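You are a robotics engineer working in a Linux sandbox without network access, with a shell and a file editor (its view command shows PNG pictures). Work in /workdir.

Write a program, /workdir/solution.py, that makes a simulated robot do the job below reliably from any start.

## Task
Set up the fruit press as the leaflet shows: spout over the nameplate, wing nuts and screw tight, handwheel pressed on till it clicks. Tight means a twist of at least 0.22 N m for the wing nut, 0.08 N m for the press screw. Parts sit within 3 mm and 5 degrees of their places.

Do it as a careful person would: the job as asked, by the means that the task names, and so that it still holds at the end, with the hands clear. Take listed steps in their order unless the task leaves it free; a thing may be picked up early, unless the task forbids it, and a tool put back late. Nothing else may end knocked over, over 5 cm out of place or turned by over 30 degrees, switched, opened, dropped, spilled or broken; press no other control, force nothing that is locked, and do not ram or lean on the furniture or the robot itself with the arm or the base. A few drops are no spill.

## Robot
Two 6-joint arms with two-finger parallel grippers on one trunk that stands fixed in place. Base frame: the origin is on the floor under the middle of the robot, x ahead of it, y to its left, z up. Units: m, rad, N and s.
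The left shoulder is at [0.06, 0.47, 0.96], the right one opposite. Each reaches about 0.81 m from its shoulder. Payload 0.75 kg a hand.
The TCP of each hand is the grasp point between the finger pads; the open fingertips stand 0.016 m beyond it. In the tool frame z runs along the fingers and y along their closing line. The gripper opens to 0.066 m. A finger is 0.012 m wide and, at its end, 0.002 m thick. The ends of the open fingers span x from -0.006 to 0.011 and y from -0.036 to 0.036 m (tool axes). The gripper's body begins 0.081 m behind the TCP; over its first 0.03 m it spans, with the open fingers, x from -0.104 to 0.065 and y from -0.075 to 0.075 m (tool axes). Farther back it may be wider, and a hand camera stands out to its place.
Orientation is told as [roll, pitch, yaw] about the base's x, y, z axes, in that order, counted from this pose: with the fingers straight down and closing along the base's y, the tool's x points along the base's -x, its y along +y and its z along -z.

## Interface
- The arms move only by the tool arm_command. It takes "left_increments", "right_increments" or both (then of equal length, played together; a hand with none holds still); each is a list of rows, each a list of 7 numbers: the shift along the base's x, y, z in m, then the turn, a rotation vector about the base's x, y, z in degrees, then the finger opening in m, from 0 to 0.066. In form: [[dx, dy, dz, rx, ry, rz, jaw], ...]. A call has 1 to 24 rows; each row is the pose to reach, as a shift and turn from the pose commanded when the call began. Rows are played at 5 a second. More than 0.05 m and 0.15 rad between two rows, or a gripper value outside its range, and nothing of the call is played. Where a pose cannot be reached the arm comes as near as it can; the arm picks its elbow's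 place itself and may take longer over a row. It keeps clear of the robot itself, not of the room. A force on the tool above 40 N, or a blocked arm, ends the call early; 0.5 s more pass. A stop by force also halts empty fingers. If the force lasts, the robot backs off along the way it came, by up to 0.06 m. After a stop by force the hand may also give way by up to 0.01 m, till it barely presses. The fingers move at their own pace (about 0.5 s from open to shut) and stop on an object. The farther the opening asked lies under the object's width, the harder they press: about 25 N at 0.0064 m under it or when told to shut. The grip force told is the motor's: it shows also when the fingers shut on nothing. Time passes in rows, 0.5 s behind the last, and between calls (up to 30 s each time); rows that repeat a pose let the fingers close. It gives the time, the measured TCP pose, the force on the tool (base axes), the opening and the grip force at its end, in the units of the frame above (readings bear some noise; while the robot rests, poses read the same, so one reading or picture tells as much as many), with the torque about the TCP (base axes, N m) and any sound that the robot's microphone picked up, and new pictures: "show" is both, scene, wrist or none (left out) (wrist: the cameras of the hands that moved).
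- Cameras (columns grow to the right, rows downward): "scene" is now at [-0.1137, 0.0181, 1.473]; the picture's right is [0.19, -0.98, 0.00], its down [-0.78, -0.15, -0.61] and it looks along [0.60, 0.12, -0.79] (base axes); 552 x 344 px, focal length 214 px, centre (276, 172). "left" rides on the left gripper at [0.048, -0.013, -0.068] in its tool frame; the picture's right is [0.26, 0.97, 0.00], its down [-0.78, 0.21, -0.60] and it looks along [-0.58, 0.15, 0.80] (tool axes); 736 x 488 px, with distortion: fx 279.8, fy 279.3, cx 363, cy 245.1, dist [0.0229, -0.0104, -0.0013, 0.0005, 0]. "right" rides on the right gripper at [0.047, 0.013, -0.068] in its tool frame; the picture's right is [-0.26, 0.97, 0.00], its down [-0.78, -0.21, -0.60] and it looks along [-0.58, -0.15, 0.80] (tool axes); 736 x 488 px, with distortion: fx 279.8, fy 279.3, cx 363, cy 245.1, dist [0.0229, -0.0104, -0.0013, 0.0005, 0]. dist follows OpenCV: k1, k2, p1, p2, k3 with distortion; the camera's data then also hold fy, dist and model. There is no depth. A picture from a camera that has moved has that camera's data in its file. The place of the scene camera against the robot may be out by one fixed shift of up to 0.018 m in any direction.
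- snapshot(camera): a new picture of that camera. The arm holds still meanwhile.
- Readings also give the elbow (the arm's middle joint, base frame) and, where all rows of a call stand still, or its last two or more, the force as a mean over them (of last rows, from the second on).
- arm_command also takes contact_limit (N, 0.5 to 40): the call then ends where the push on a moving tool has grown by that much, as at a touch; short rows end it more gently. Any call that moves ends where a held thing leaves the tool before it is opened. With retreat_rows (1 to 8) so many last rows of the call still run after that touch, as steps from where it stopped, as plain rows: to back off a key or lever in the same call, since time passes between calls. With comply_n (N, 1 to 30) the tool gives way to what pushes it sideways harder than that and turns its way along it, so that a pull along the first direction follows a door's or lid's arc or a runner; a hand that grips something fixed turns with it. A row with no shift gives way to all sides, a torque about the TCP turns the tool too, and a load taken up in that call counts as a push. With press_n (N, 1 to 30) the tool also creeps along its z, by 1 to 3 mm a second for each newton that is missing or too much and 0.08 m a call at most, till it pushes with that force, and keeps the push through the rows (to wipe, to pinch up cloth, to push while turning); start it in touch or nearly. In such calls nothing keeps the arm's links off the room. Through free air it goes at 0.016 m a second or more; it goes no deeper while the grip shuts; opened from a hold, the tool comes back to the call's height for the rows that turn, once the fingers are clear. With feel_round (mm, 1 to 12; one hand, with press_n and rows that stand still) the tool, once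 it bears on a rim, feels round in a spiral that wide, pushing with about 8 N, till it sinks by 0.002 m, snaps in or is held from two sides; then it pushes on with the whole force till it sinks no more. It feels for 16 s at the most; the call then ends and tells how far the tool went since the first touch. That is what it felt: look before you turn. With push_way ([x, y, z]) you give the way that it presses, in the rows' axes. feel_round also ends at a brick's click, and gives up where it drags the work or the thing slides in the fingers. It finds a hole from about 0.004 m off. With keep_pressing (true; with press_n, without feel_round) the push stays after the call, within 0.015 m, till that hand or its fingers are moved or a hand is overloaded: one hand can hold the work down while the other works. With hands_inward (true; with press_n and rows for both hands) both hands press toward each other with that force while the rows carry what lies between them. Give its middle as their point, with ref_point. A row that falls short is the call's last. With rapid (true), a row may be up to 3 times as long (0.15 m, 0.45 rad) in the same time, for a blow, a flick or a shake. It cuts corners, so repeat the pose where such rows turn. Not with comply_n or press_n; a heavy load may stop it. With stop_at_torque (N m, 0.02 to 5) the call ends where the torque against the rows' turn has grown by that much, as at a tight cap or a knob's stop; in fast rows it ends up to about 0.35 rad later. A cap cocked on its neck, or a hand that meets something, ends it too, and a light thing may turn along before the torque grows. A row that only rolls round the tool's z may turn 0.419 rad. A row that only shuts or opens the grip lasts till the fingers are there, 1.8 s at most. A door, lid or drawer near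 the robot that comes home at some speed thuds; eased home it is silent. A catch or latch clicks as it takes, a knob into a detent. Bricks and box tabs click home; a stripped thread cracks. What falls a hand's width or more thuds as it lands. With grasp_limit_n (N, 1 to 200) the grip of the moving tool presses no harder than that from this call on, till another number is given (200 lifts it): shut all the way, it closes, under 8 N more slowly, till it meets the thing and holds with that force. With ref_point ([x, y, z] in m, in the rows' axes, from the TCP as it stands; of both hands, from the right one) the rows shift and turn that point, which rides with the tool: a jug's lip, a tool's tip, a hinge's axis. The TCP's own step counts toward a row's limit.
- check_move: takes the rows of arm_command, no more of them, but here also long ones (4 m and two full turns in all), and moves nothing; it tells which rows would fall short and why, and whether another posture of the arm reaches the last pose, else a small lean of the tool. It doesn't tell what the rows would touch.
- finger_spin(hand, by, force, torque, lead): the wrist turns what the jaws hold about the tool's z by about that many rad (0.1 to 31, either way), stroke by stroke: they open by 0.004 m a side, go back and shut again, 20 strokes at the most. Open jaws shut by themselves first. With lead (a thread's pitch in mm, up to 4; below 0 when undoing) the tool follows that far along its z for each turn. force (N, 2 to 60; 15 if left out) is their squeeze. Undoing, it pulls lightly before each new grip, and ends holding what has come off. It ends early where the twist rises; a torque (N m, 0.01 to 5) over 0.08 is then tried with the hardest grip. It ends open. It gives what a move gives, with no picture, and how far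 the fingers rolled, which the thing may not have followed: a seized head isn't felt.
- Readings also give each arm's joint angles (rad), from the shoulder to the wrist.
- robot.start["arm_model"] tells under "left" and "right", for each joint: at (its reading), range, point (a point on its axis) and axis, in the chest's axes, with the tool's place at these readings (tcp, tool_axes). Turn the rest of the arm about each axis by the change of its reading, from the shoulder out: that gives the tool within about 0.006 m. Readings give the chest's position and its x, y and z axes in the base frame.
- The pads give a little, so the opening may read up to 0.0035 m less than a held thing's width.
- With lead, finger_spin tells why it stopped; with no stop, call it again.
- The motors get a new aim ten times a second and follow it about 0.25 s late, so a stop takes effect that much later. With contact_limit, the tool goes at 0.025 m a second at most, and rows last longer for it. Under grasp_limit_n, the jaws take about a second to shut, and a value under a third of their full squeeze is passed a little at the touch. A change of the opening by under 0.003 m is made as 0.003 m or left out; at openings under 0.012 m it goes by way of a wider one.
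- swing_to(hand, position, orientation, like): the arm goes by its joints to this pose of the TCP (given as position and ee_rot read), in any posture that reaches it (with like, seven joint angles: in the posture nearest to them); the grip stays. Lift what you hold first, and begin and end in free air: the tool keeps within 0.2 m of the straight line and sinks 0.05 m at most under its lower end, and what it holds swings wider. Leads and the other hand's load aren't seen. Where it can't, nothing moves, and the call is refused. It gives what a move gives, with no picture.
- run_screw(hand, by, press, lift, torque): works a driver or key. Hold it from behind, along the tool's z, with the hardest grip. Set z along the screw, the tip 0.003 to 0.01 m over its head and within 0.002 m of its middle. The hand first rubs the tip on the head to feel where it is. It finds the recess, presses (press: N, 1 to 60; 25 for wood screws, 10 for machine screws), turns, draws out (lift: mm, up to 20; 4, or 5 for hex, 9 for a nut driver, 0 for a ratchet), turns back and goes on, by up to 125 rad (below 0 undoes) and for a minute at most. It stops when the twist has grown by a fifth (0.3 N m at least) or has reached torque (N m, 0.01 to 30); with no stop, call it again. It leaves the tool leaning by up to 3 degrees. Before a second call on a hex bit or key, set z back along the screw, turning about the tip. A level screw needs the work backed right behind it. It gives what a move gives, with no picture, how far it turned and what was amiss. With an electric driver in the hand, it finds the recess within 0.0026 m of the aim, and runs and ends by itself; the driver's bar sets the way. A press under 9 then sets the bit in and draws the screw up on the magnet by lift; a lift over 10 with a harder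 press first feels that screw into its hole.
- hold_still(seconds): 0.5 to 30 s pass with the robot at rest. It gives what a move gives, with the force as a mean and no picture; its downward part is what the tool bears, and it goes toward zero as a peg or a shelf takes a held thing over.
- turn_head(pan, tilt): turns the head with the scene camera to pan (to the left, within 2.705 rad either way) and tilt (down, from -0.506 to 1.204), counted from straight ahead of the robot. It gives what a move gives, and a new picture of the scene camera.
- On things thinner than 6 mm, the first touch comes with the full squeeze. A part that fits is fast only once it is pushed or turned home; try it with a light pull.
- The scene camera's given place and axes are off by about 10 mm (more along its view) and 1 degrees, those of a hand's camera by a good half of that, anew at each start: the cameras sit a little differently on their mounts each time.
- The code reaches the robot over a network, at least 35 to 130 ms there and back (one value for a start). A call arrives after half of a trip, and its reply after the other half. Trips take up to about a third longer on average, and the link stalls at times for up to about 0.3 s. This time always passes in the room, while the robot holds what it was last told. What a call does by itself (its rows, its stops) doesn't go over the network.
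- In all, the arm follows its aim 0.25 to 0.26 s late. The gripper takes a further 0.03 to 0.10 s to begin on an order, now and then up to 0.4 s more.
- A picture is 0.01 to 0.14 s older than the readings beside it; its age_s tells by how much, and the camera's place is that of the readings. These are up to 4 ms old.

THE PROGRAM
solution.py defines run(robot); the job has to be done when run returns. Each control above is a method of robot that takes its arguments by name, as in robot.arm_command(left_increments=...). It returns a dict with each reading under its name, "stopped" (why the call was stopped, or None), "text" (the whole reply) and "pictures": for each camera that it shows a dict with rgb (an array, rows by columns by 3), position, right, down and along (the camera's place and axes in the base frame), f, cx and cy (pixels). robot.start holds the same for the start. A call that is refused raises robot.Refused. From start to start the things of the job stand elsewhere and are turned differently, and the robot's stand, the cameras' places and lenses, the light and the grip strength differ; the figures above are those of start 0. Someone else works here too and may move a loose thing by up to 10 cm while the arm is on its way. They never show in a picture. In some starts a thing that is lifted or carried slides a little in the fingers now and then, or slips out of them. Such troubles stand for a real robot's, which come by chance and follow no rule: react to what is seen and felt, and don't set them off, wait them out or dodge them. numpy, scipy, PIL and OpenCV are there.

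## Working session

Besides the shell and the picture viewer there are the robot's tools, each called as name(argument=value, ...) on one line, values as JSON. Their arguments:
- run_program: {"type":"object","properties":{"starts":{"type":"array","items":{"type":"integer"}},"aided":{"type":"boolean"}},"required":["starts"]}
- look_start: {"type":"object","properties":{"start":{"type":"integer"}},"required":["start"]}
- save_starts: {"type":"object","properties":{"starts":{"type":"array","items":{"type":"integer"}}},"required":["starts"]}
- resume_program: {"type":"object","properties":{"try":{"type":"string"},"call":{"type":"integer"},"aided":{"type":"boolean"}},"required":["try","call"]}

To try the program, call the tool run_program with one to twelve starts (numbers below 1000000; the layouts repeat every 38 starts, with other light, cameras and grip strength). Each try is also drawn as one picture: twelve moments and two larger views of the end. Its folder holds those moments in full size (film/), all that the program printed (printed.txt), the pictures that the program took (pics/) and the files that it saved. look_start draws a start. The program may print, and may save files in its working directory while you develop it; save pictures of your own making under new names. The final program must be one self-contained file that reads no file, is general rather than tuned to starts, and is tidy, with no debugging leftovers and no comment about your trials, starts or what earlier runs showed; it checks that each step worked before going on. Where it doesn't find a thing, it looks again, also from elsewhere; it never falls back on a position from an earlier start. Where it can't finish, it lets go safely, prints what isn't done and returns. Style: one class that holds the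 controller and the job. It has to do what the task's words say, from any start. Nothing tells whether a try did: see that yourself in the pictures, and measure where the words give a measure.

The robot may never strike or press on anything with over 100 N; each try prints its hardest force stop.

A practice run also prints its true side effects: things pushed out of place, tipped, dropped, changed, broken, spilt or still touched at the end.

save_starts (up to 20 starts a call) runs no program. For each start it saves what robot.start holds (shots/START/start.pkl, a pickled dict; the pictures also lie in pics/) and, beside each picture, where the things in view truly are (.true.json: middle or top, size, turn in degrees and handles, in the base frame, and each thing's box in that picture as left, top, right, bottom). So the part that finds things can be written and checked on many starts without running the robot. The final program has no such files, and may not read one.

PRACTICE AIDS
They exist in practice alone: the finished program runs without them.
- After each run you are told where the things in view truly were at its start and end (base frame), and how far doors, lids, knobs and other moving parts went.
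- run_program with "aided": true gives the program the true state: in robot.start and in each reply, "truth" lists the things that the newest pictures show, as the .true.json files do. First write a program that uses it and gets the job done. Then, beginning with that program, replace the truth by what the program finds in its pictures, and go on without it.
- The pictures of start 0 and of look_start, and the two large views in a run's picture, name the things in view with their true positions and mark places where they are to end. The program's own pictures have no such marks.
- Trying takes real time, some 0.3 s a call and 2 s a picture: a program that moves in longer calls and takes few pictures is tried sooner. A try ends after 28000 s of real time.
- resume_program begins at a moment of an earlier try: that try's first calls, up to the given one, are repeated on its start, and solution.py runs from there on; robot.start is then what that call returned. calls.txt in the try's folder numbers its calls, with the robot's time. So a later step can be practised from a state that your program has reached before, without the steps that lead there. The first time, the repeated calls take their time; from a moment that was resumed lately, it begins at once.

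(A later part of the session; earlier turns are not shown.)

```bash
cd /workdir; cat src/a_geom.py src/b_grip.py src/b_parts.py
```

```text
"""Sets up the fruit press with two soft arms and their hand cameras.

Every part has a small geometric model.  Fitting a model to the edges in a picture gives the part's pose; a
Kalman filter turns those fits into the places of the parts and into a calibration of both arms.
"""
import functools
import heapq
import itertools
from types import SimpleNamespace as Record

import cv2
import numpy as np
from scipy.spatial import ConvexHull
from scipy.spatial.transform import Rotation

PI = np.pi
MM = 0.001
TABLE = 0.74
OPEN = 0.066
EYE = np.eye(4)
UP = np.array([0.0, 0.0, 1.0])


def need(condition, trouble):
    """Breaks off the present attempt unless the condition holds."""
    if not condition:
        raise RuntimeError(trouble)


# ---------------------------------------------------------------- poses


def unit(v):
    return np.asarray(v, float) / (np.linalg.norm(v) + 1e-12)


def wrap(angle, period=2 * PI):
    return (angle + period / 2) % period - period / 2


def rot_x(a):
    c, s = np.cos(a), np.sin(a)
    return np.array([[1, 0, 0, 0], [0, c, -s, 0], [0, s, c, 0], [0, 0, 0, 1]])


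def rot_y(a):
    c, s = np.cos(a), np.sin(a)
    return np.array([[c, 0, s, 0], [0, 1, 0, 0], [-s, 0, c, 0], [0, 0, 0, 1]])


def rot_z(a):
    c, s = np.cos(a), np.sin(a)
    return np.array([[c, -s, 0, 0], [s, c, 0, 0], [0, 0, 1, 0], [0, 0, 0, 1]])


def at(x=0.0, y=0.0, z=0.0, yaw=0.0):
    pose = rot_z(yaw)
    pose[:3, 3] = x, y, z
    return pose


def frame(axes, origin):
    pose = np.eye(4)
    pose[:3, :3], pose[:3, 3] = axes, origin
    return pose


def inverse(pose):
    return frame(pose[:3, :3].T, -pose[:3, :3].T @ pose[:3, 3])


def apply(pose, points):
    return np.asarray(points) @ pose[:3, :3].T + pose[:3, 3]


def step(six):
    """The pose of a shift and a rotation vector."""
    return frame(cv2.Rodrigues(np.array(six[3:], float))[0], six[:3])


def turn_of(axes):
    return Rotation.from_matrix(axes).as_rotvec()


def between(a, b):
    """The step, in the axes of a, that leads from a to b."""
    change = inverse(a) @ b
    return np.r_[change[:3, 3], turn_of(change[:3, :3])]


def offset(a, b):
    """The shift and the turn, in base axes, that lead from a to b."""
    return np.r_[b[:3, 3] - a[:3, 3], turn_of(b[:3, :3] @ a[:3, :3].T)]


def moved(pose, six):
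    """The pose after a shift and a turn about its own origin, both in base axes."""
    change = step(six)
    return frame(change[:3, :3] @ pose[:3, :3], pose[:3, 3] + change[:3, 3])


def raised(pose, height):
    return at(z=height) @ pose


def yaw_of(pose):
    return np.arctan2(pose[1, 0] - pose[0, 1], pose[0, 0] + pose[1, 1])


def tilt_of(pose):
    return np.arccos(np.clip(pose[2, 2], -1, 1))


def pointing(position, azimuth, lean=0.0, spin=0.0):
    """A tool pose with the fingers down, leaning toward the azimuth and spun about its own z."""
    return at(*position, azimuth) @ rot_y(PI - lean) @ rot_z(spin)


# ---------------------------------------------------------------- arms

HANDS = ("left", "right")
SHOULDER = {"left": np.array([0.06, 0.47, 0.96]), "right": np.array([0.06, -0.47, 0.96])}
MIRROR = {"left": np.array([-1, 1, 1, -1, 1, -1]), "right": np.ones(6)}
UPPER_ARM, ELBOW_BEND, FOREARM, HAND = np.hypot(0.06, 0.3), np.arctan2(0.06, 0.3), 0.3, 0.1997
LOWEST = np.array([-1.9, -1.7, 0.3, -2.0, 0.25, -2.85])
HIGHEST = np.array([1.9, 1.15, 2.9, 2.0, 2.1, 2.85])


def forward(hand, q):
    wrist = at(*SHOULDER[hand], q[0]) @ rot_y(q[1]) @ at(0.06, 0, 0.3) @ rot_y(q[2]) @ at(z=FOREARM, yaw=q[3])
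    return wrist @ rot_y(q[4]) @ at(z=HAND, yaw=q[5])


def backward(hand, pose):
    """The joint angles for a tool pose; beyond reach, those of the stretched arm."""
    wrist = pose[:3, 3] - HAND * pose[:3, 2] - SHOULDER[hand]
    elbow = np.arccos(np.clip((wrist @ wrist - UPPER_ARM**2 - FOREARM**2) / (2 * UPPER_ARM * FOREARM), -1, 1))
    upper = np.arctan2(np.hypot(*wrist[:2]), wrist[2])
    upper -= np.arctan2(FOREARM * np.sin(elbow), UPPER_ARM + FOREARM * np.cos(elbow))
    waist = np.arctan2(wrist[1], wrist[0])
    rest = (rot_z(waist) @ rot_y(upper + elbow)).T[:3, :3] @ pose[:3, :3]
    return np.array([waist, upper - ELBOW_BEND, elbow + ELBOW_BEND, np.arctan2(rest[1, 2], rest[0, 2]),
                     np.arccos(np.clip(rest[2, 2], -1, 1)), np.arctan2(rest[2, 1], -rest[2, 0])])


def leeway(q):
    """How far the joints are from their limits, the stretched elbow and the straight wrist (rad)."""
    return min((q - LOWEST).min(), (HIGHEST - q).min(), q[2] - ELBOW_BEND - 0.42)


# ---------------------------------------------------------------- shapes (given in mm)


def line(a, b, count, pose=EYE):
    a, b = apply(pose, np.array([a, b]) * MM)
    share = (np.arange(count) + 1.0) / (count + 1)
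    return [("edge", np.c_[a + share[:, None] * (b - a), np.tile(unit(b - a), (count, 1))])]


def ring(radius, z, count, pose=EYE, gap=0.0):
    """A round edge; the gap is the half angle left open toward -y."""
    angle = gap - PI / 2 + (np.arange(count) + 0.5) / count * (2 * PI - 2 * gap)
    c, s = np.cos(angle), np.sin(angle)
    points = apply(pose, np.c_[radius * c, radius * s, np.full(count, z)] * MM)
    return [("edge", np.c_[points, np.c_[-s, c, 0 * c] @ pose[:3, :3].T])]


def solid(corners, pose=EYE):
    return [("solid", apply(pose, np.array(corners) * MM))]


def box(x, y, z, pose=EYE):
    return solid(list(itertools.product(x, y, z)), pose)


def flank(r0, z0, r1, z1, count, pose=EYE):
    """The outline of a cone or cylinder, which depends on where it is seen from."""
    return [("flank", (r0 * MM, z0 * MM, r1 * MM, z1 * MM, count, pose))]


def lathe(profile, count, pose=EYE):
    """A convex turned body from (radius, z) pairs, with so many outline points on each stretch."""
    angle = np.arange(16) * PI / 8
    body = solid([(r * np.cos(a), r * np.sin(a), z) for r, z in profile for a in angle], pose)
    return body + [item for a, b in zip(profile, profile[1:]) if count for item in flank(*a, *b, count, pose)]


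def bulge(profile, count):
    """A rounded body whose outline wanders over its surface with the eye."""
    return lathe(profile, 0) + [("bulge", (np.array(profile) * MM, count))]


def tube(inner, outer, z0, z1, gap=0.0):
    bounds = np.linspace(gap - PI / 2, 1.5 * PI - gap, 17)
    return [("solid", np.array([(r * np.cos(a), r * np.sin(a), z) for r in (inner / 0.981, outer)
                                for a in pair for z in (z0, z1)]) * MM) for pair in zip(bounds, bounds[1:])]


def outline(corners, counts, pose=EYE):
    """Edges from corner to corner, round a face."""
    pairs = zip(corners, corners[1:] + corners[:1], itertools.cycle(counts))
    return [item for a, b, count in pairs if count for item in line(a, b, count, pose)]


def model(items):
    def of(kind):
        return [value for key, value in items if key == kind]

    faces, cloud = [], []
    for corners in of("solid"):
        hull = ConvexHull(corners)
        faces.append(hull.equations[np.unique(hull.equations.round(4), axis=0, return_index=True)[1]])
        for a, b in corners[np.unique(np.sort(hull.simplices[:, [0, 1, 1, 2, 2, 0]].reshape(-1, 2)), axis=0)]:
            cloud.append(np.linspace(a, b, int(np.linalg.norm(b - a) / 0.004) + 2))
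    cloud = np.vstack(cloud)
    cloud = cloud[np.unique((cloud / 0.004).round(), axis=0, return_index=True)[1]]
    return Record(edges=np.vstack(of("edge") + [np.zeros((0, 6))]), flanks=of("flank"), bulges=of("bulge"),
                  cloud=cloud, corners=np.vstack(of("solid")), faces=np.vstack(faces).astype(np.float32),
                  first=np.cumsum([0] + [len(f) for f in faces[:-1]]))


def distance(shape, points):
    """How far each point is outside the shape, at the least."""
    beyond = points.astype(np.float32) @ shape.faces[:, :3].T + shape.faces[:, 3]
    return np.maximum.reduceat(beyond, shape.first, 1).min(1)


def hidden(shape, points, eye, margin):
    """Which points the shape, grown by the margin, hides from the eye."""
    if not len(points):
        return np.zeros(0, bool)
    normals = shape.faces[:, :3].T
    beyond = points.astype(np.float32) @ normals + shape.faces[:, 3] - np.float32(margin)
    rate = (eye - points).astype(np.float32) @ normals
    reach = -beyond / np.where(np.abs(rate) < 1e-9, np.float32(1e-9), rate)
    enter = np.maximum.reduceat(np.where(rate < 0, reach, 0), shape.first, 1)
    leave = np.minimum.reduceat(np.where(rate >= 0, reach, 1), shape.first, 1)
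    return (np.maximum(enter, 0) < np.minimum(leave, 1)).any(1)


def contour(shape, eye):
    """Points and directions of all edges and outlines, for an eye given in the shape's frame."""
    pieces = [shape.edges]
    for r0, z0, r1, z1, count, pose in shape.flanks:
        seen = (eye - pose[:3, 3]) @ pose[:3, :3]
        cosine = (r0 + (r1 - r0) / (z1 - z0) * (seen[2] - z0)) / max(np.hypot(*seen[:2]), 1e-9)
        share = (np.arange(count)[:, None] + 1.0) / (count + 1) if abs(cosine) < 1 else np.full((count, 1), np.nan)
        for side in (1, -1):
            angle = np.arctan2(seen[1], seen[0]) + side * np.arccos(np.clip(cosine, -1, 1))
            a, b = apply(pose, [(r * np.cos(angle), r * np.sin(angle), z) for r, z in ((r0, z0), (r1, z1))])
            pieces.append(np.c_[a + share * (b - a), np.tile(unit(b - a), (count, 1))])
    for profile, count in shape.bulges:
        c, s = np.cos(np.arange(count) * 2 * PI / count), np.sin(np.arange(count) * 2 * PI / count)
        out = np.arctan2(profile[:, 0] - (eye[0] * c + eye[1] * s)[:, None], eye[2] - profile[:, 1])
        r, z = profile[out.argmax(1)].T
        pieces.append(np.c_[r * c, r * s, z, -s, c, 0 * c])
    return np.vstack(pieces)


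def finger_edges(jaw):
    """The three outline edges of each finger that the hand's camera sees."""
    items = solid(np.eye(4, 3) + 999)
    for side in (-1, 1):
        near, far = (8.8, side * (jaw / 2 + 0.1), 17.35), (-1.15, side * (jaw / 2 - 0.3), 16.55)
        items += line(near, far, 10) + line(near, (18.5, side * (jaw / 2 + 20.2), -30), 30)
        items += line(far, (-17.3, side * (jaw / 2 + 4), -30), 30)
    return model(items)


@functools.lru_cache(None)
def gripper(jaw, whole=True):
    """The fingers at an opening in mm; the whole gripper adds the camera, the body and the wrist."""
    items = []
    for side in (-1, 1):
        wedge = [(9, 0, 17.4), (9, 1, 17.4), (-1.5, -0.3, 16.8), (-1.5, 1, 16.8),
                 (22, 6.5, -60), (24.6, 33, -60), (-27.6, 6.5, -60), (-27.6, 33, -60)]
        knuckle = [(x, y, z) for y in (14, 43) for x, z in ((-12, -32), (17, -32), (24, -42), (24, -62), (-24, -62))]
        for corners in (wedge, knuckle):
            items += solid([(x, side * (jaw / 2 + y), z) for x, y, z in corners])
    if whole:
        items += box((-30, 30), (-jaw / 2 - 42, jaw / 2 + 42), (-81, -60)) + box((30, 66), (-32, 32), (-100, -60))
        items += box((-104, 65), (-75, 75), (-150, -81)) + box((-35, 35), (-40, 40), (-235, -150))
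    return model(items)


def base_shape():
    items = box((-128.7, 128.7), (-78.4, 78.4), (0, 28.4))
    for side in (-1, 1):
        items += flank(3.6, -126, 3.6, 126, 30, at(0, side * 0.0758, 0.026) @ rot_y(PI / 2))
        items += flank(3.6, -76, 3.6, 76, 20, at(side * 0.1261, 0, 0.026) @ rot_x(PI / 2))
        post = at(side * 0.1)
        items += lathe([(16.8, 29.6), (16.8, 34.4), (8.7, 39.6)], 0, post)
        items += ring(16.8, 29.6, 24, post) + ring(16.8, 34.4, 24, post)
        items += lathe([(8.7, 39.6), (8.7, 149.7)], 26, post) + ring(8.7, 149.7, 20, post)
        items += lathe([(3.85, 149.7), (3.85, 184)], 12, post) + ring(3.85, 149.7, 10, post) + ring(3.85, 184, 12, post)
        for y in (-0.0531, 0.0531):
            pin = at(side * 0.0531, y)
            items += lathe([(3.8, 29.6), (3.8, 37.4), (1.5, 41)], 2, pin) + ring(3.8, 29.6, 10, pin)
    return model(items)


def pan_shape():
    items = tube(64.7, 70, 0, 24, 0.208) + lathe([(65, 0), (65, 3.5)], 0) + flank(70, 0, 70, 24, 4)
    items += ring(70, 24, 80, gap=0.208) + ring(64.7, 24, 80, gap=0.208)
    items += box((-11.3, 11.3), (-99.5, -60), (0, 3.5)) + line((-11.3, -99.5, 3.5), (11.3, -99.5, 3.5), 8)
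    for s in (-1, 1):
        items += box((s * 11.3, s * 14.4), (-99.5, -68), (0, 15.8)) + line((s * 13.4, -63.3, 24), (s * 14.4, -68.5, 24), 3)
        items += outline([(s * x, y, 15.8) for x, y in ((11.3, -70), (11.3, -99.5), (14.4, -99.5), (14.4, -70))],
                         (10, 1, 10, 0))
        for y in (-0.03935, 0.03935):
            items += lathe([(2.5, 3.5), (2.5, 9.9), (1.4, 13)], 2, at(s * 0.03935, y))
    return model(items)


def basket_shape():
    return model(tube(44.1, 50.9, 0, 69.5) + flank(50.9, 5, 50.9, 69.5, 10)
                 + ring(44.1, 0, 30) + ring(44.1, 69.5, 71) + ring(50.7, 69.5, 71))


def bag_shape():
    return model(bulge([(37, 2), (39.1, 10), (39.7, 20), (38.7, 31), (33.3, 38.6)], 72)
                 + lathe([(6.8, 38.6), (6.8, 51)], 2) + lathe([(6.8, 51), (11.9, 59)], 0) + ring(11.9, 59, 29))


def plate_shape():
    return model(lathe([(41.9, 0), (41.9, 11.7)], 3) + ring(41.9, 11.7, 70) + lathe([(20.5, 11.7), (20.5, 35.5)], 6)
                 + ring(20.5, 35.5, 40) + lathe([(5, 35.5), (5, 39.5), (3, 45.8)], 2) + ring(3, 45.8, 8))


def block_shape():
    return model(lathe([(24.7, 0), (24.7, 23.6)], 8) + ring(24.7, 23.6, 50)
                 + lathe([(14, 23.6), (14, 26.1)], 0) + ring(14, 26.1, 40))


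def beam_shape():
    corners = [(-118.1, -15.9), (118.1, -15.9), (118.1, 15.9), (-118.1, 15.9)]
    items = box((-118.1, 118.1), (-15.9, 15.9), (0, 15.8))
    items += outline([(*c, 15.8) for c in corners], (44, 10)) + outline([(*c, 0) for c in corners], (16, 4))
    items += lathe([(14.25, 15.8), (14.25, 23.6)], 2) + ring(14.25, 23.6, 30) + ring(6.4, 23.6, 20)
    return model(items + ring(4.6, 15.8, 16, at(0.1)) + ring(4.6, 15.8, 16, at(-0.1)))


def nut_shape():
    items = lathe([(9.35, 0), (9.35, 10.6)], 4) + ring(9.35, 10.6, 24) + ring(4.2, 10.6, 16) + ring(9.35, 0, 16)
    wing = [(10.4, 1.5), (20.2, 13.3), (18.9, 17.9), (15.5, 19.7), (6.7, 10.6)]
    for s in (-1, 1):
        items += solid([(s * x, y, z) for x, z in wing for y in (-1.9, 1.9)])
        for y in (-1.9, 1.9):
            items += outline([(s * x, y, z) for x, z in wing], (5, 2, 2, 4, 0))
        for x, z in wing[1:3]:
            items += line((s * x, -1.9, z), (s * x, 1.9, z), 2)
    return model(items)


def screw_shape():
    hexagon = [(14.4 * np.sin(a), 14.4 * np.cos(a)) for a in np.arange(6) * PI / 3]
    items = lathe([(4.75, 0), (4.75, 18)], 8) + ring(4.4, 0, 10) + lathe([(5.65, 18), (5.65, 38.8)], 8)
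    items += lathe([(4.8, 52.7), (4.8, 62), (3.65, 64.6)], 0) + flank(4.8, 52.7, 4.8, 62, 6) + ring(3.65, 64.6, 10)
    items += solid([(*c, z) for c in hexagon for z in (38.8, 52.7)])
    for z in (38.8, 52.7):
        items += outline([(*c, z) for c in hexagon], (6,))
    return model(items + [item for c in hexagon for item in line((*c, 38.8), (*c, 52.7), 6)])


def wheel_shape():
    return model(tube(20.7, 27.9, 0, 14.8) + ring(27.9, 14.8, 50) + ring(20.7, 14.8, 40) + flank(27.9, 0, 27.9, 14.8, 5)
                 + lathe([(11.8, 0), (11.8, 18.4)], 2) + ring(11.8, 18.4, 24))


def holder_shape():
    corners = [(-24.9, -24.9), (24.9, -24.9), (24.9, 24.9), (-24.9, 24.9)]
    items = box((-25, 25), (-25, 25), (0, 50)) + outline([(*c, 50) for c in corners], (14,)) + ring(7.4, 50, 20)
    return model(items + [item for c in corners for item in line((*c, 0), (*c, 50), 10)])


def part(shape, period=0.0, seat=0.0, entry=0.0, grip=(0, 0, 0), width=0.0, opening=0.0, rough=1):
    """A part looks the same after a turn by its period (0: after any).  Its seat is its height on the press, its
    entry the way down to it.  The grip gives radius and height of the spot held, and how far the tips go past it."""
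    middle = (shape.corners.min(0) + shape.corners.max(0)) / 2 * UP
    return Record(shape=shape, period=period, seat=seat * MM, entry=entry * MM, grip=np.array(grip) * MM,
                  width=width * MM, opening=opening * MM, rough=rough, middle=middle,
                  radius=np.hypot(*shape.corners[:, :2].T).max(), size=np.ptp(shape.corners, axis=0).max())


PARTS = {
    "base": part(base_shape(), PI),
    "pan": part(pan_shape(), 2 * PI, 29.6, 13, (67.4, 16, 8), 5.3, 20),
    "basket": part(basket_shape(), 0, 33.1, 11, (47.5, 58, 12), 7, 26),
    "bag": part(bag_shape(), 0, 33.1, 70, (0, 51, 8), 16, 42, rough=3),
    "plate": part(plate_shape(), 0, 73, 30, (0, 25, 9), 41, 58),
    "block": part(block_shape(), 0, 108.5, 12, (0, 14, 8), 49.5, 66),
    "beam": part(beam_shape(), PI, 149.7, 37, (0, 9, 6), 32, 50),
    "nut1": part(nut_shape(), PI, 165.5, 21, (0, 6, 4.5), 18.7, 36),
    "nut2": part(nut_shape(), PI, 165.5, 21, (0, 6, 4.5), 18.7, 36),
    "screw": part(screw_shape(), PI / 3, 134.5, 41, (0, 45.8, 6), 25, 46),
    "wheel": part(wheel_shape(), 0, 187.2, 14, (0, 8, 6), 55, 66),
    "holder": part(holder_shape(), PI / 2),
}
```

```bash
cd /workdir; cat src/c_cam.py src/d_const.py src/e_ctl.py
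```

```text
# ---------------------------------------------------------------- pictures


def camera_pose(picture):
    u, _, v = np.linalg.svd(np.array([picture["right"], picture["down"], picture["along"]]).T)
    return frame(u @ v, picture["position"])


def prepare(picture):
    """A picture as brightness and two colour contrasts, with its lens."""
    rgb = np.asarray(picture["rgb"])
    r, g, b = cv2.split(rgb.astype(np.float32))
    tones = cv2.GaussianBlur(cv2.merge([(r + g + b) / 3, (r - g) * 1.2, ((r + g) / 2 - b) * 1.2]), (0, 0), 0.6)
    smooth = cv2.GaussianBlur(tones, (0, 0), 1.0)
    gx, gy = cv2.Sobel(smooth, -1, 1, 0) / 8, cv2.Sobel(smooth, -1, 0, 1) / 8
    xx, xy, yy = (gx * gx).sum(2), (gx * gy).sum(2), (gy * gy).sum(2)
    return Record(rgb=rgb, tones=tones, grain=np.dstack([xx - yy, 2 * xy]) / (xx + yy + 16)[..., None],
                  focal=np.array([picture["f"], picture["fy"]]), centre=np.array([picture["cx"], picture["cy"]]),
                  lens=np.array(picture["dist"], float))


def project(view, points):
    depth = np.maximum(points[..., 2], 1e-4)
    x, y, k = points[..., 0] / depth, points[..., 1] / depth, view.lens
    r = np.minimum(x * x + y * y, 3.0)
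    gain = 1 + r * (k[0] + r * (k[1] + r * k[4]))
    return np.stack([x * gain + 2 * k[2] * x * y + k[3] * (r + 2 * x * x),
                     y * gain + k[2] * (r + 2 * y * y) + 2 * k[3] * x * y], -1) * view.focal + view.centre


def rays(view, pixels):
    matrix = np.array([[view.focal[0], 0, view.centre[0]], [0, view.focal[1], view.centre[1]], [0, 0, 1]])
    flat = cv2.undistortPoints(np.array(pixels, float).reshape(-1, 1, 2), matrix, view.lens).reshape(-1, 2)
    return np.c_[flat, np.ones(len(flat))]


def sample(image, pixels, border=cv2.BORDER_REPLICATE):
    return cv2.remap(image, pixels.astype(np.float32), None, cv2.INTER_LINEAR, borderMode=border)


def in_sight(view, points):
    """Which points, given in the camera's frame, lie within the picture."""
    pixels = project(view, points)
    return (points[..., 2] > 0.01) & ((pixels > 3) & (pixels < np.array(view.rgb.shape[1::-1]) - 4)).all(-1)


def visible_edges(view, shape, pose, others=()):
    """Indices, points, pixels and normals of the edges that show; poses are in the camera's frame."""
    eye = inverse(pose)[:3, 3]
    edges = contour(shape, eye)
    index = np.flatnonzero(np.isfinite(edges[:, 0]))
    index = index[in_sight(view, apply(pose, edges[index, :3]))]
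    index = index[~hidden(shape, edges[index, :3], eye, -0.0002)]
    for other, other_pose in others:
        back = inverse(other_pose)
        index = index[~hidden(other, apply(back @ pose, edges[index, :3]), back[:3, 3], 0.0007)]
    points = edges[index, :3]
    pixels = project(view, apply(pose, points))
    along = project(view, apply(pose, points + edges[index, 3:] * 1e-4)) - pixels
    along /= np.linalg.norm(along, axis=1, keepdims=True) + 1e-12
    return index, points, pixels, along[:, ::-1] * [-1, 1]


def nearest_edges(view, pixels, normals, reach):
    """For each pixel, how far along its normal the likeliest edge lies, and how much to trust it."""
    steps = np.arange(-reach - 1, reach + 1.01, 0.5)
    spots = pixels[:, None] + steps[:, None] * normals[:, None]
    profile = sum(sample(view.tones, spots + k * normals[:, None, ::-1] * [1, -1]) for k in (-1, 0, 1)) / 3
    slope = np.linalg.norm(profile[:, 2:] - profile[:, :-2], axis=2)
    middle, steps = slope[:, 1:-1], steps[2:-2]
    peak = (middle >= slope[:, :-2]) & (middle > slope[:, 2:])
    best = (peak * np.minimum(middle, 20 + 0.2 * middle) * np.exp(-((steps / reach) ** 2))).argmax(1)
    row = np.arange(len(best))
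    a, b, c = slope[row, best], slope[row, best + 1], slope[row, best + 2]
    found = peak[row, best]
    return steps[best] + found * 0.25 * (a - c) / np.minimum(a - 2 * b + c, -1e-6), found * np.clip((b - 2) / 6, 0, 1)


def edge_rates(view, pose, points, normals):
    """How each edge point moves along its normal as the shape steps in its own frame."""
    seen = apply(pose, points)
    pixels = project(view, seen)
    rate = np.stack([((project(view, seen + 1e-5 * axis) - pixels) * normals).sum(1) for axis in pose[:3, :3].T], 1)
    return pixels, np.c_[rate, np.cross(points, rate)] / 1e-5


def fit_edges(view, shape, pose, prior, information, others=(), reaches=(6, 4, 3, 2, 2)):
    """Draws the shape onto the picture's edges; gives its pose, how well it matches and how sure that is."""
    for reach in reaches:
        index, points, pixels, normals = visible_edges(view, shape, pose, others)
        if len(points) < 12:
            return Record(pose=pose, score=0.0, count=0)
        gap, trust = nearest_edges(view, pixels, normals, reach)
        targets = pixels + gap[:, None] * normals
        for width in (0.5, 0.3, 0.22, 0.22):
            pixels, rates = edge_rates(view, pose, points, normals)
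            miss = ((targets - pixels) * normals).sum(1)
            weight = trust / (1 + (miss / (width * reach)) ** 2) ** 2
            total = (rates.T * weight) @ rates + information
            pose = pose @ step(np.linalg.solve(total, (rates.T * weight) @ miss - information @ between(prior, pose)))
    slack = 0.4 * reach * np.maximum(1, 0.15 / apply(pose, points)[:, 2])
    return Record(pose=pose, score=float(np.mean(trust * (np.abs(miss) < slack))), count=len(points), information=total,
                  index=index, targets=targets, normals=normals, weight=weight)


def best_shift(view, shape, pose, radius, others=()):
    """Slides the shape's outline over the picture; gives the pose at which it matches best, and how well."""
    _, _, pixels, normals = visible_edges(view, shape, pose, others)
    if len(pixels) < 12:
        return pose, 0.0
    thin = max(1, len(pixels) // 150)
    pixels, (nx, ny) = pixels[::thin], normals[::thin].T
    shifts = np.mgrid[-radius:radius + 1:2, -radius:radius + 1:2].reshape(2, -1).T
    grain = sample(view.grain, pixels + shifts[:, None], cv2.BORDER_CONSTANT)
    match = (grain * np.c_[nx * nx - ny * ny, 2 * nx * ny]).sum(2).mean(1)
    a, b = rays(view, [pixels.mean(0), pixels.mean(0) + shifts[match.argmax()]])
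    return step(np.r_[0, 0, 0, np.cross(unit(a), unit(b))]) @ pose, float(match.max())


PARKED = {hand: pointing((0.3, SHOULDER[hand][1], 1.08), 0.0, 0.2) for hand in HANDS}
PLATFORM = (0.2, 0.84)
ARM_DOUBT = np.r_[np.full(6, 0.028), 0.003, 0.003, 0.007, np.full(3, 0.005), np.full(3, 0.001), np.full(3, 0.003)]


class FruitPress:
    """The controller of both arms, and the job."""

    def __init__(self, robot):
        self.robot = robot
        self.reading = robot.start
        self.aim = {hand: self.measured(hand) for hand in HANDS}
        self.jaw = dict.fromkeys(HANDS, OPEN)
        self.lens = {hand: inverse(self.measured(hand)) @ camera_pose(robot.start["pictures"][hand]) for hand in HANDS}
        self.held = dict.fromkeys(HANDS)
        self.where = {}
        self.slots = {name: slice(36 + 6 * i, 42 + 6 * i) for i, name in enumerate(PARTS)}
        self.slots.update(left=slice(0, 18), right=slice(18, 36))
        self.error = {hand: np.zeros(18) for hand in HANDS}
        self.spread = np.diag(np.r_[ARM_DOUBT, ARM_DOUBT, np.ones(6 * len(PARTS))] ** 2)
        self.last_seen_from = {hand: self.measured(hand) for hand in HANDS}

    # ------------------------------------------------------------ readings and calibration

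    def call(self, name, **arguments):
        reply = getattr(self.robot, name)(**arguments)
        if "left_position" in reply:
            self.reading = reply
        return reply

    def measured(self, hand):
        axes = Rotation.from_euler("xyz", self.reading[hand + "_ee_rot"]).as_matrix()
        return frame(axes, self.reading[hand + "_position"]) @ rot_y(PI)

    def joints(self, hand):
        return np.delete(self.reading[hand + "_joint angles"], 2) * MIRROR[hand]

    def width(self, hand):
        return self.reading[hand + "_gripper_width"]

    def force(self, hand):
        return np.array(self.reading[hand + "_force"])

    def tool(self, hand, error=None):
        """Where the tool truly is.  The error holds joint offsets, the camera's seat and a passing remainder."""
        error = self.error[hand] if error is None else error
        q = self.joints(hand)
        return self.measured(hand) @ inverse(forward(hand, q)) @ forward(hand, q + error[:6]) @ step(error[12:])

    def seat(self, hand, error=None):
        """The camera in the tool's frame."""
        return self.lens[hand] @ step((self.error[hand] if error is None else error)[6:12])

    def angles_for(self, hand, pose):
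        """The joint readings at which the tool truly has this pose."""
        return backward(hand, pose @ inverse(step(self.error[hand][12:]))) - self.error[hand][:6]

    def note(self, name, pose, doubt):
        """Takes a part to be at this pose, with a doubt along and about its own axes."""
        slot = self.slots[name]
        self.where[name] = pose
        self.spread[slot, :] = self.spread[:, slot] = 0
        self.spread[slot, slot] = np.diag(np.square(doubt))

    def drift(self, hand):
        """Lets the remainder of the arm's error fade with the way gone since the last picture."""
        way = between(self.last_seen_from[hand], self.measured(hand))
        keep = 0.97 * np.exp(-np.linalg.norm(way[:3]) / 0.15 - np.linalg.norm(way[3:]) / 0.6)
        fade = np.r_[np.ones(12), np.full(6, keep)]
        slot = self.slots[hand]
        self.error[hand] = self.error[hand] * fade
        self.spread[slot, :] *= fade[:, None]
        self.spread[:, slot] *= fade
        self.spread[slot, slot] += np.diag(np.r_[np.full(6, 4e-4), np.zeros(6), ARM_DOUBT[12:]] ** 2 * (1 - keep**2))
        self.last_seen_from[hand] = self.measured(hand)

    def expect(self, hand, name):
        """A part's pose in the camera (the fingers' for None), and how that depends on the unknowns."""
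        def pose_for(error):
            back = inverse(self.seat(hand, error))
            return back if name is None else back @ inverse(self.tool(hand, error)) @ self.where[name]

        pose = pose_for(self.error[hand])
        rates = np.zeros((6, len(self.spread)))
        rates[:, self.slots[hand]] = np.array([between(pose, pose_for(self.error[hand] + 1e-5 * e))
                                               for e in np.eye(18)]).T / 1e-5
        if name is not None:
            rates[:, self.slots[name]] = np.eye(6)
        return Record(pose=pose, rates=rates, spread=rates @ self.spread @ rates.T)

    def learn(self, expected, fit):
        """Shares out among the unknowns what a fit has shown."""
        gain = self.spread @ expected.rates.T @ np.linalg.inv(expected.spread)
        change = gain @ between(expected.pose, fit.pose)
        self.spread -= gain @ (expected.spread - np.linalg.inv(fit.information)) @ gain.T
        self.spread = (self.spread + self.spread.T) / 2
        for hand in HANDS:
            self.error[hand] = self.error[hand] + change[self.slots[hand]]
        for name in self.where:
            self.where[name] = self.where[name] @ step(change[self.slots[name]])

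    def find_fingers(self, hand, view):
        """Calibrates the camera's seat on the outline of the open fingers."""
        shape, expected = finger_edges(self.width(hand) / MM), self.expect(hand, None)
        _, points, _, normals = visible_edges(view, shape, expected.pose)
        shifts = np.mgrid[-12:13, -12:13, -12:13].reshape(3, -1).T * 1.3 * MM
        grain = sample(view.grain, project(view, apply(expected.pose, points[::3] + shifts[:, None])))
        nx, ny = normals[::3].T
        start = expected.pose @ at(*shifts[(grain * np.c_[nx * nx - ny * ny, 2 * nx * ny]).sum((1, 2)).argmax()])
        fit = fit_edges(view, shape, start, expected.pose, np.linalg.inv(expected.spread))
        if fit.score > 0.85:
            self.learn(expected, fit)
        return fit.score > 0.85

    # ------------------------------------------------------------ looking

    def picture(self, hand):
        for _ in range(4):
            picture = self.call("snapshot", camera=hand)["pictures"][hand]
            if np.mean(picture["rgb"]) > 25:
                break
        self.drift(hand)
        return prepare(picture)

    def screens(self, hand, but):
        """All that may hide a part from this hand's camera, in the camera's frame."""
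        back = inverse(self.seat(hand))
        world = back @ inverse(self.tool(hand))
        things = [(PARTS[name].shape, world @ pose) for name, pose in self.where.items() if name != but]
        if self.held[hand] and self.held[hand].name != but:
            things.append((PARTS[self.held[hand].name].shape, back @ self.held[hand].pose))
        return [(gripper(round(self.width(hand) / MM), False), back)] + things

    def sight(self, hand, view, name, least=0.55):
        """Fits a part near where it is thought to be; what a good fit shows is taken over."""
        shape, expected, screens = PARTS[name].shape, self.expect(hand, name), self.screens(hand, name)
        information = np.linalg.inv(expected.spread)
        blur = 280 * np.sqrt(np.linalg.eigvalsh(expected.spread[:3, :3])[-1]) / np.linalg.norm(expected.pose[:3, 3])
        start = best_shift(view, shape, expected.pose, int(min(3 * blur, 70)), screens)[0] if blur > 1.5 else expected.pose
        fit = fit_edges(view, shape, start, expected.pose, information, screens,
                        np.maximum((10, 8, 6, 4, 3, 2, 2) if blur > 8 else (5, 4, 3, 2, 2), 2 * PARTS[name].rough))
        surprise = between(expected.pose, fit.pose)
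        fit.surprise = np.sqrt(surprise @ information @ surprise)
        fit.good = fit.score >= least and fit.count >= 25 and fit.surprise < 6
        if fit.good:
            self.learn(expected, fit)
        return fit

    # ------------------------------------------------------------ moving

    def play(self, hand, poses, **options):
        """Plays tool poses, given as readings; tells whether all of them were played."""
        for first in range(0, len(poses), 24):
            steps = [offset(self.aim[hand], pose) for pose in poses[first:first + 24]]
            rows = [[*map(float, s[:3]), *map(float, np.degrees(s[3:])), float(self.jaw[hand])] for s in steps]
            reply = self.call("arm_command", **{hand + "_increments": rows}, **options)
            if reply["stopped"] or "out of reach" in reply["text"]:
                self.aim[hand] = self.measured(hand)
                return False
            self.aim[hand] = moved(self.aim[hand], steps[-1])
        return True

    def command_for(self, hand, goal, coming_from):
        """The command under which the joints, which stick and sag, come to rest at these angles."""
        lag, change = backward(hand, self.aim[hand]) - backward(hand, self.measured(hand)), goal - coming_from
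        span = np.hypot(*(forward(hand, goal)[:3, 3] - SHOULDER[hand])[:2])
        ahead, behind = np.radians([[0.1, -0.8 * span, -0.1, 0.1, 0.15, 0.1], [-0.1, -3.6 * span, -0.75, -0.1, -0.2, -0.1]])
        middle, afresh = (ahead + behind) / 2, np.abs(change).max() > 0.25
        lag = np.where((change > 0.002) & ((lag < middle) | afresh), ahead, lag)
        lag = np.where((change < -0.002) & ((lag > middle) | afresh), behind, lag)
        return goal + lag

    def sweep(self, hand, postures):
        """Moves joint by joint through these postures."""
        postures = [backward(hand, self.aim[hand])] + postures
        postures[-1] = self.command_for(hand, postures[-1], postures[-2])
        poses = [self.aim[hand]]
        for a, b in zip(postures, postures[1:]):
            for share in np.linspace(0, 1, int(np.abs(b - a).max() / 0.01) + 2):
                pose = forward(hand, a + (b - a) * share)
                way = offset(poses[-1], pose)
                if np.linalg.norm(way[:3]) > 0.03 or np.linalg.norm(way[3:]) > 0.11 or share == 1:
                    poses.append(pose)
        return self.play(hand, poses[1:] + poses[-1:] * 2)

    def push(self, hand, way, pace=0.015, **options):
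        """Shifts and turns the command along a straight line."""
        count = int(max(np.linalg.norm(way[:3]) / pace, np.linalg.norm(way[3:]) / 0.1)) + 1
        poses = [moved(self.aim[hand], way * min(k / count, 1)) for k in range(1, count + 2)]
        return self.play(hand, poses, **options)

    def nudge(self, hand, way, pace=0.015):
        """Shifts and turns the tool itself, allowing for the friction in the joints."""
        now = self.measured(hand)
        goal = self.command_for(hand, backward(hand, moved(now, way)), backward(hand, now))
        need(self.push(hand, offset(self.aim[hand], forward(hand, goal)), pace), "the hand was stopped")

    def settle(self, hand, goal, level=0.0005, height=0.003, turn=0.012, tries=5):
        """Corrects the command till the tool rests at the goal."""
        for _ in range(tries):
            miss = offset(self.tool(hand), goal)
            if np.hypot(*miss[:2]) < level and abs(miss[2]) < height and np.linalg.norm(miss[3:]) < turn:
                return True
            need(np.linalg.norm(miss[:3]) < 0.12, "the hand is far from its place")
            self.nudge(hand, miss * [1, 1, abs(miss[2]) > height / 2, 1, 1, 1])
        return False

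    def swing(self, hand, pose):
        """A move by the robot's own planner, after which the command is known exactly."""
        angles = Rotation.from_matrix((pose @ rot_y(PI))[:3, :3]).as_euler("xyz")
        self.call("swing_to", hand=hand, position=list(map(float, pose[:3, 3])), orientation=list(map(float, angles)))
        self.aim[hand] = pose

    def set_jaw(self, hand, opening, **options):
        self.jaw[hand] = opening
        return self.play(hand, [self.aim[hand]] * 2, **options)

    # ------------------------------------------------------------ keeping clear

    def obstacles(self, *but):
        clouds = [apply(pose, PARTS[name].shape.cloud) for name, pose in self.where.items() if name not in but]
        return np.vstack(clouds + [np.full((1, 3), 9.0)])

    def clearance(self, pose, jaw, points, load=None):
        """How far the gripper at this pose, with a load, keeps from these points and from the table."""
        bodies = [(gripper(round(jaw / MM)), pose)] + ([(PARTS[load.name].shape, pose @ load.pose)] if load else [])
        least = 0.05
        for shape, place in bodies:
            local = apply(inverse(place), points)
            local = local[((local > shape.corners.min(0) - least) & (local < shape.corners.max(0) + least)).all(1)]
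            least = min(least, distance(shape, local).min()) if len(local) else least
        return least

    def headroom(self, pose, jaw, load=None):
        """How far the gripper and its load are above the table, and above the robot's own platform."""
        corners = apply(pose, gripper(round(jaw / MM)).corners)
        if load:
            corners = np.vstack([corners, apply(pose @ load.pose, PARTS[load.name].shape.corners)])
        return min(corners[:, 2].min() - TABLE, np.maximum(corners[:, 0] - PLATFORM[0], corners[:, 2] - PLATFORM[1]).min())

    def route(self, hand, start, end, margin):
        """Postures that lead from start to end past all known things, the shortest such way first."""
        points, load, jaw = self.obstacles(), self.held[hand], self.jaw[hand]

        def room(q):
            pose = forward(hand, q + self.error[hand][:6])
            return min(self.clearance(pose, jaw, points, load), self.headroom(pose, jaw, load))

        ends = [(forward(hand, q)[:3, 3], min(room(q), margin) - 0.003) for q in (start, end)]

        @functools.lru_cache(None)
        def clear(i, j):
            a, b = stops[i], stops[j]
            for share in np.linspace(0, 1, int(np.abs(b - a).max() / 0.03) + 2)[1:]:
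                q = a + (b - a) * share
                spot = forward(hand, q)[:3, 3]
                if room(q) < min([margin] + [least + 0.15 * np.linalg.norm(spot - place) for place, least in ends]):
                    return False
            return True

        stops = [start, end]
        for q in (start, end):
            stops += [backward(hand, raised(forward(hand, q), height)) for height in (0.04, 0.09, 0.15)]
            stops += [q + np.array([0, -lift, 0, 0, 0.3 * lift, 0]) for lift in (0.1, 0.2, 0.35)]
            stops += [q + np.array([0, -1.4 * fold, fold, 0, 0.4 * fold, 0]) for fold in (0.3, 0.6, 0.9)]
        stops = stops[:2] + [q for q in stops[2:] if leeway(q) > -0.05]
        poses = [forward(hand, q) for q in stops]
        queue, done = [(0.0, [0])], set()
        while queue:
            length, path = heapq.heappop(queue)
            if path[-1] in done or (len(path) > 1 and not clear(*path[-2:])):
                continue
            if path[-1] == 1:
                return [stops[i] for i in path[1:]]
            done.add(path[-1])
            for j in set(range(len(stops))) - done:
                way = offset(poses[path[-1]], poses[j])
                heapq.heappush(queue, (length + np.linalg.norm(way * [1, 1, 1, 0.1, 0.1, 0.1]) + 0.01, path + [j]))
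        return None

    def travel(self, hand, goal):
        """Goes to a true pose on a way that keeps clear of all known things."""
        start, end = backward(hand, self.aim[hand]), self.angles_for(hand, goal)
        need(leeway(end) > -0.15, "a pose is out of reach")
        route = self.route(hand, start, end, 0.03) or self.route(hand, start, end, 0.012)
        need(route, "no free way")
        need(self.sweep(hand, route), "the arm was stopped on its way")

    def viewpoint(self, hand, target, reach, azimuth, lean, spin=0.0):
        """The tool pose that shows the target from this far, just beyond the fingertips."""
        pose = pointing((0, 0, 0), azimuth, lean, spin)
        lens = self.lens[hand][:3, 3]
        return at(*(target - apply(pose, lens + reach * unit([-0.2, -8 * lens[1], 1])))) @ pose

    def bearing(self, hand, point):
        return np.arctan2(*(point - SHOULDER[hand])[1::-1])

    def park(self, hand):
        self.travel(hand, PARKED[hand])
```

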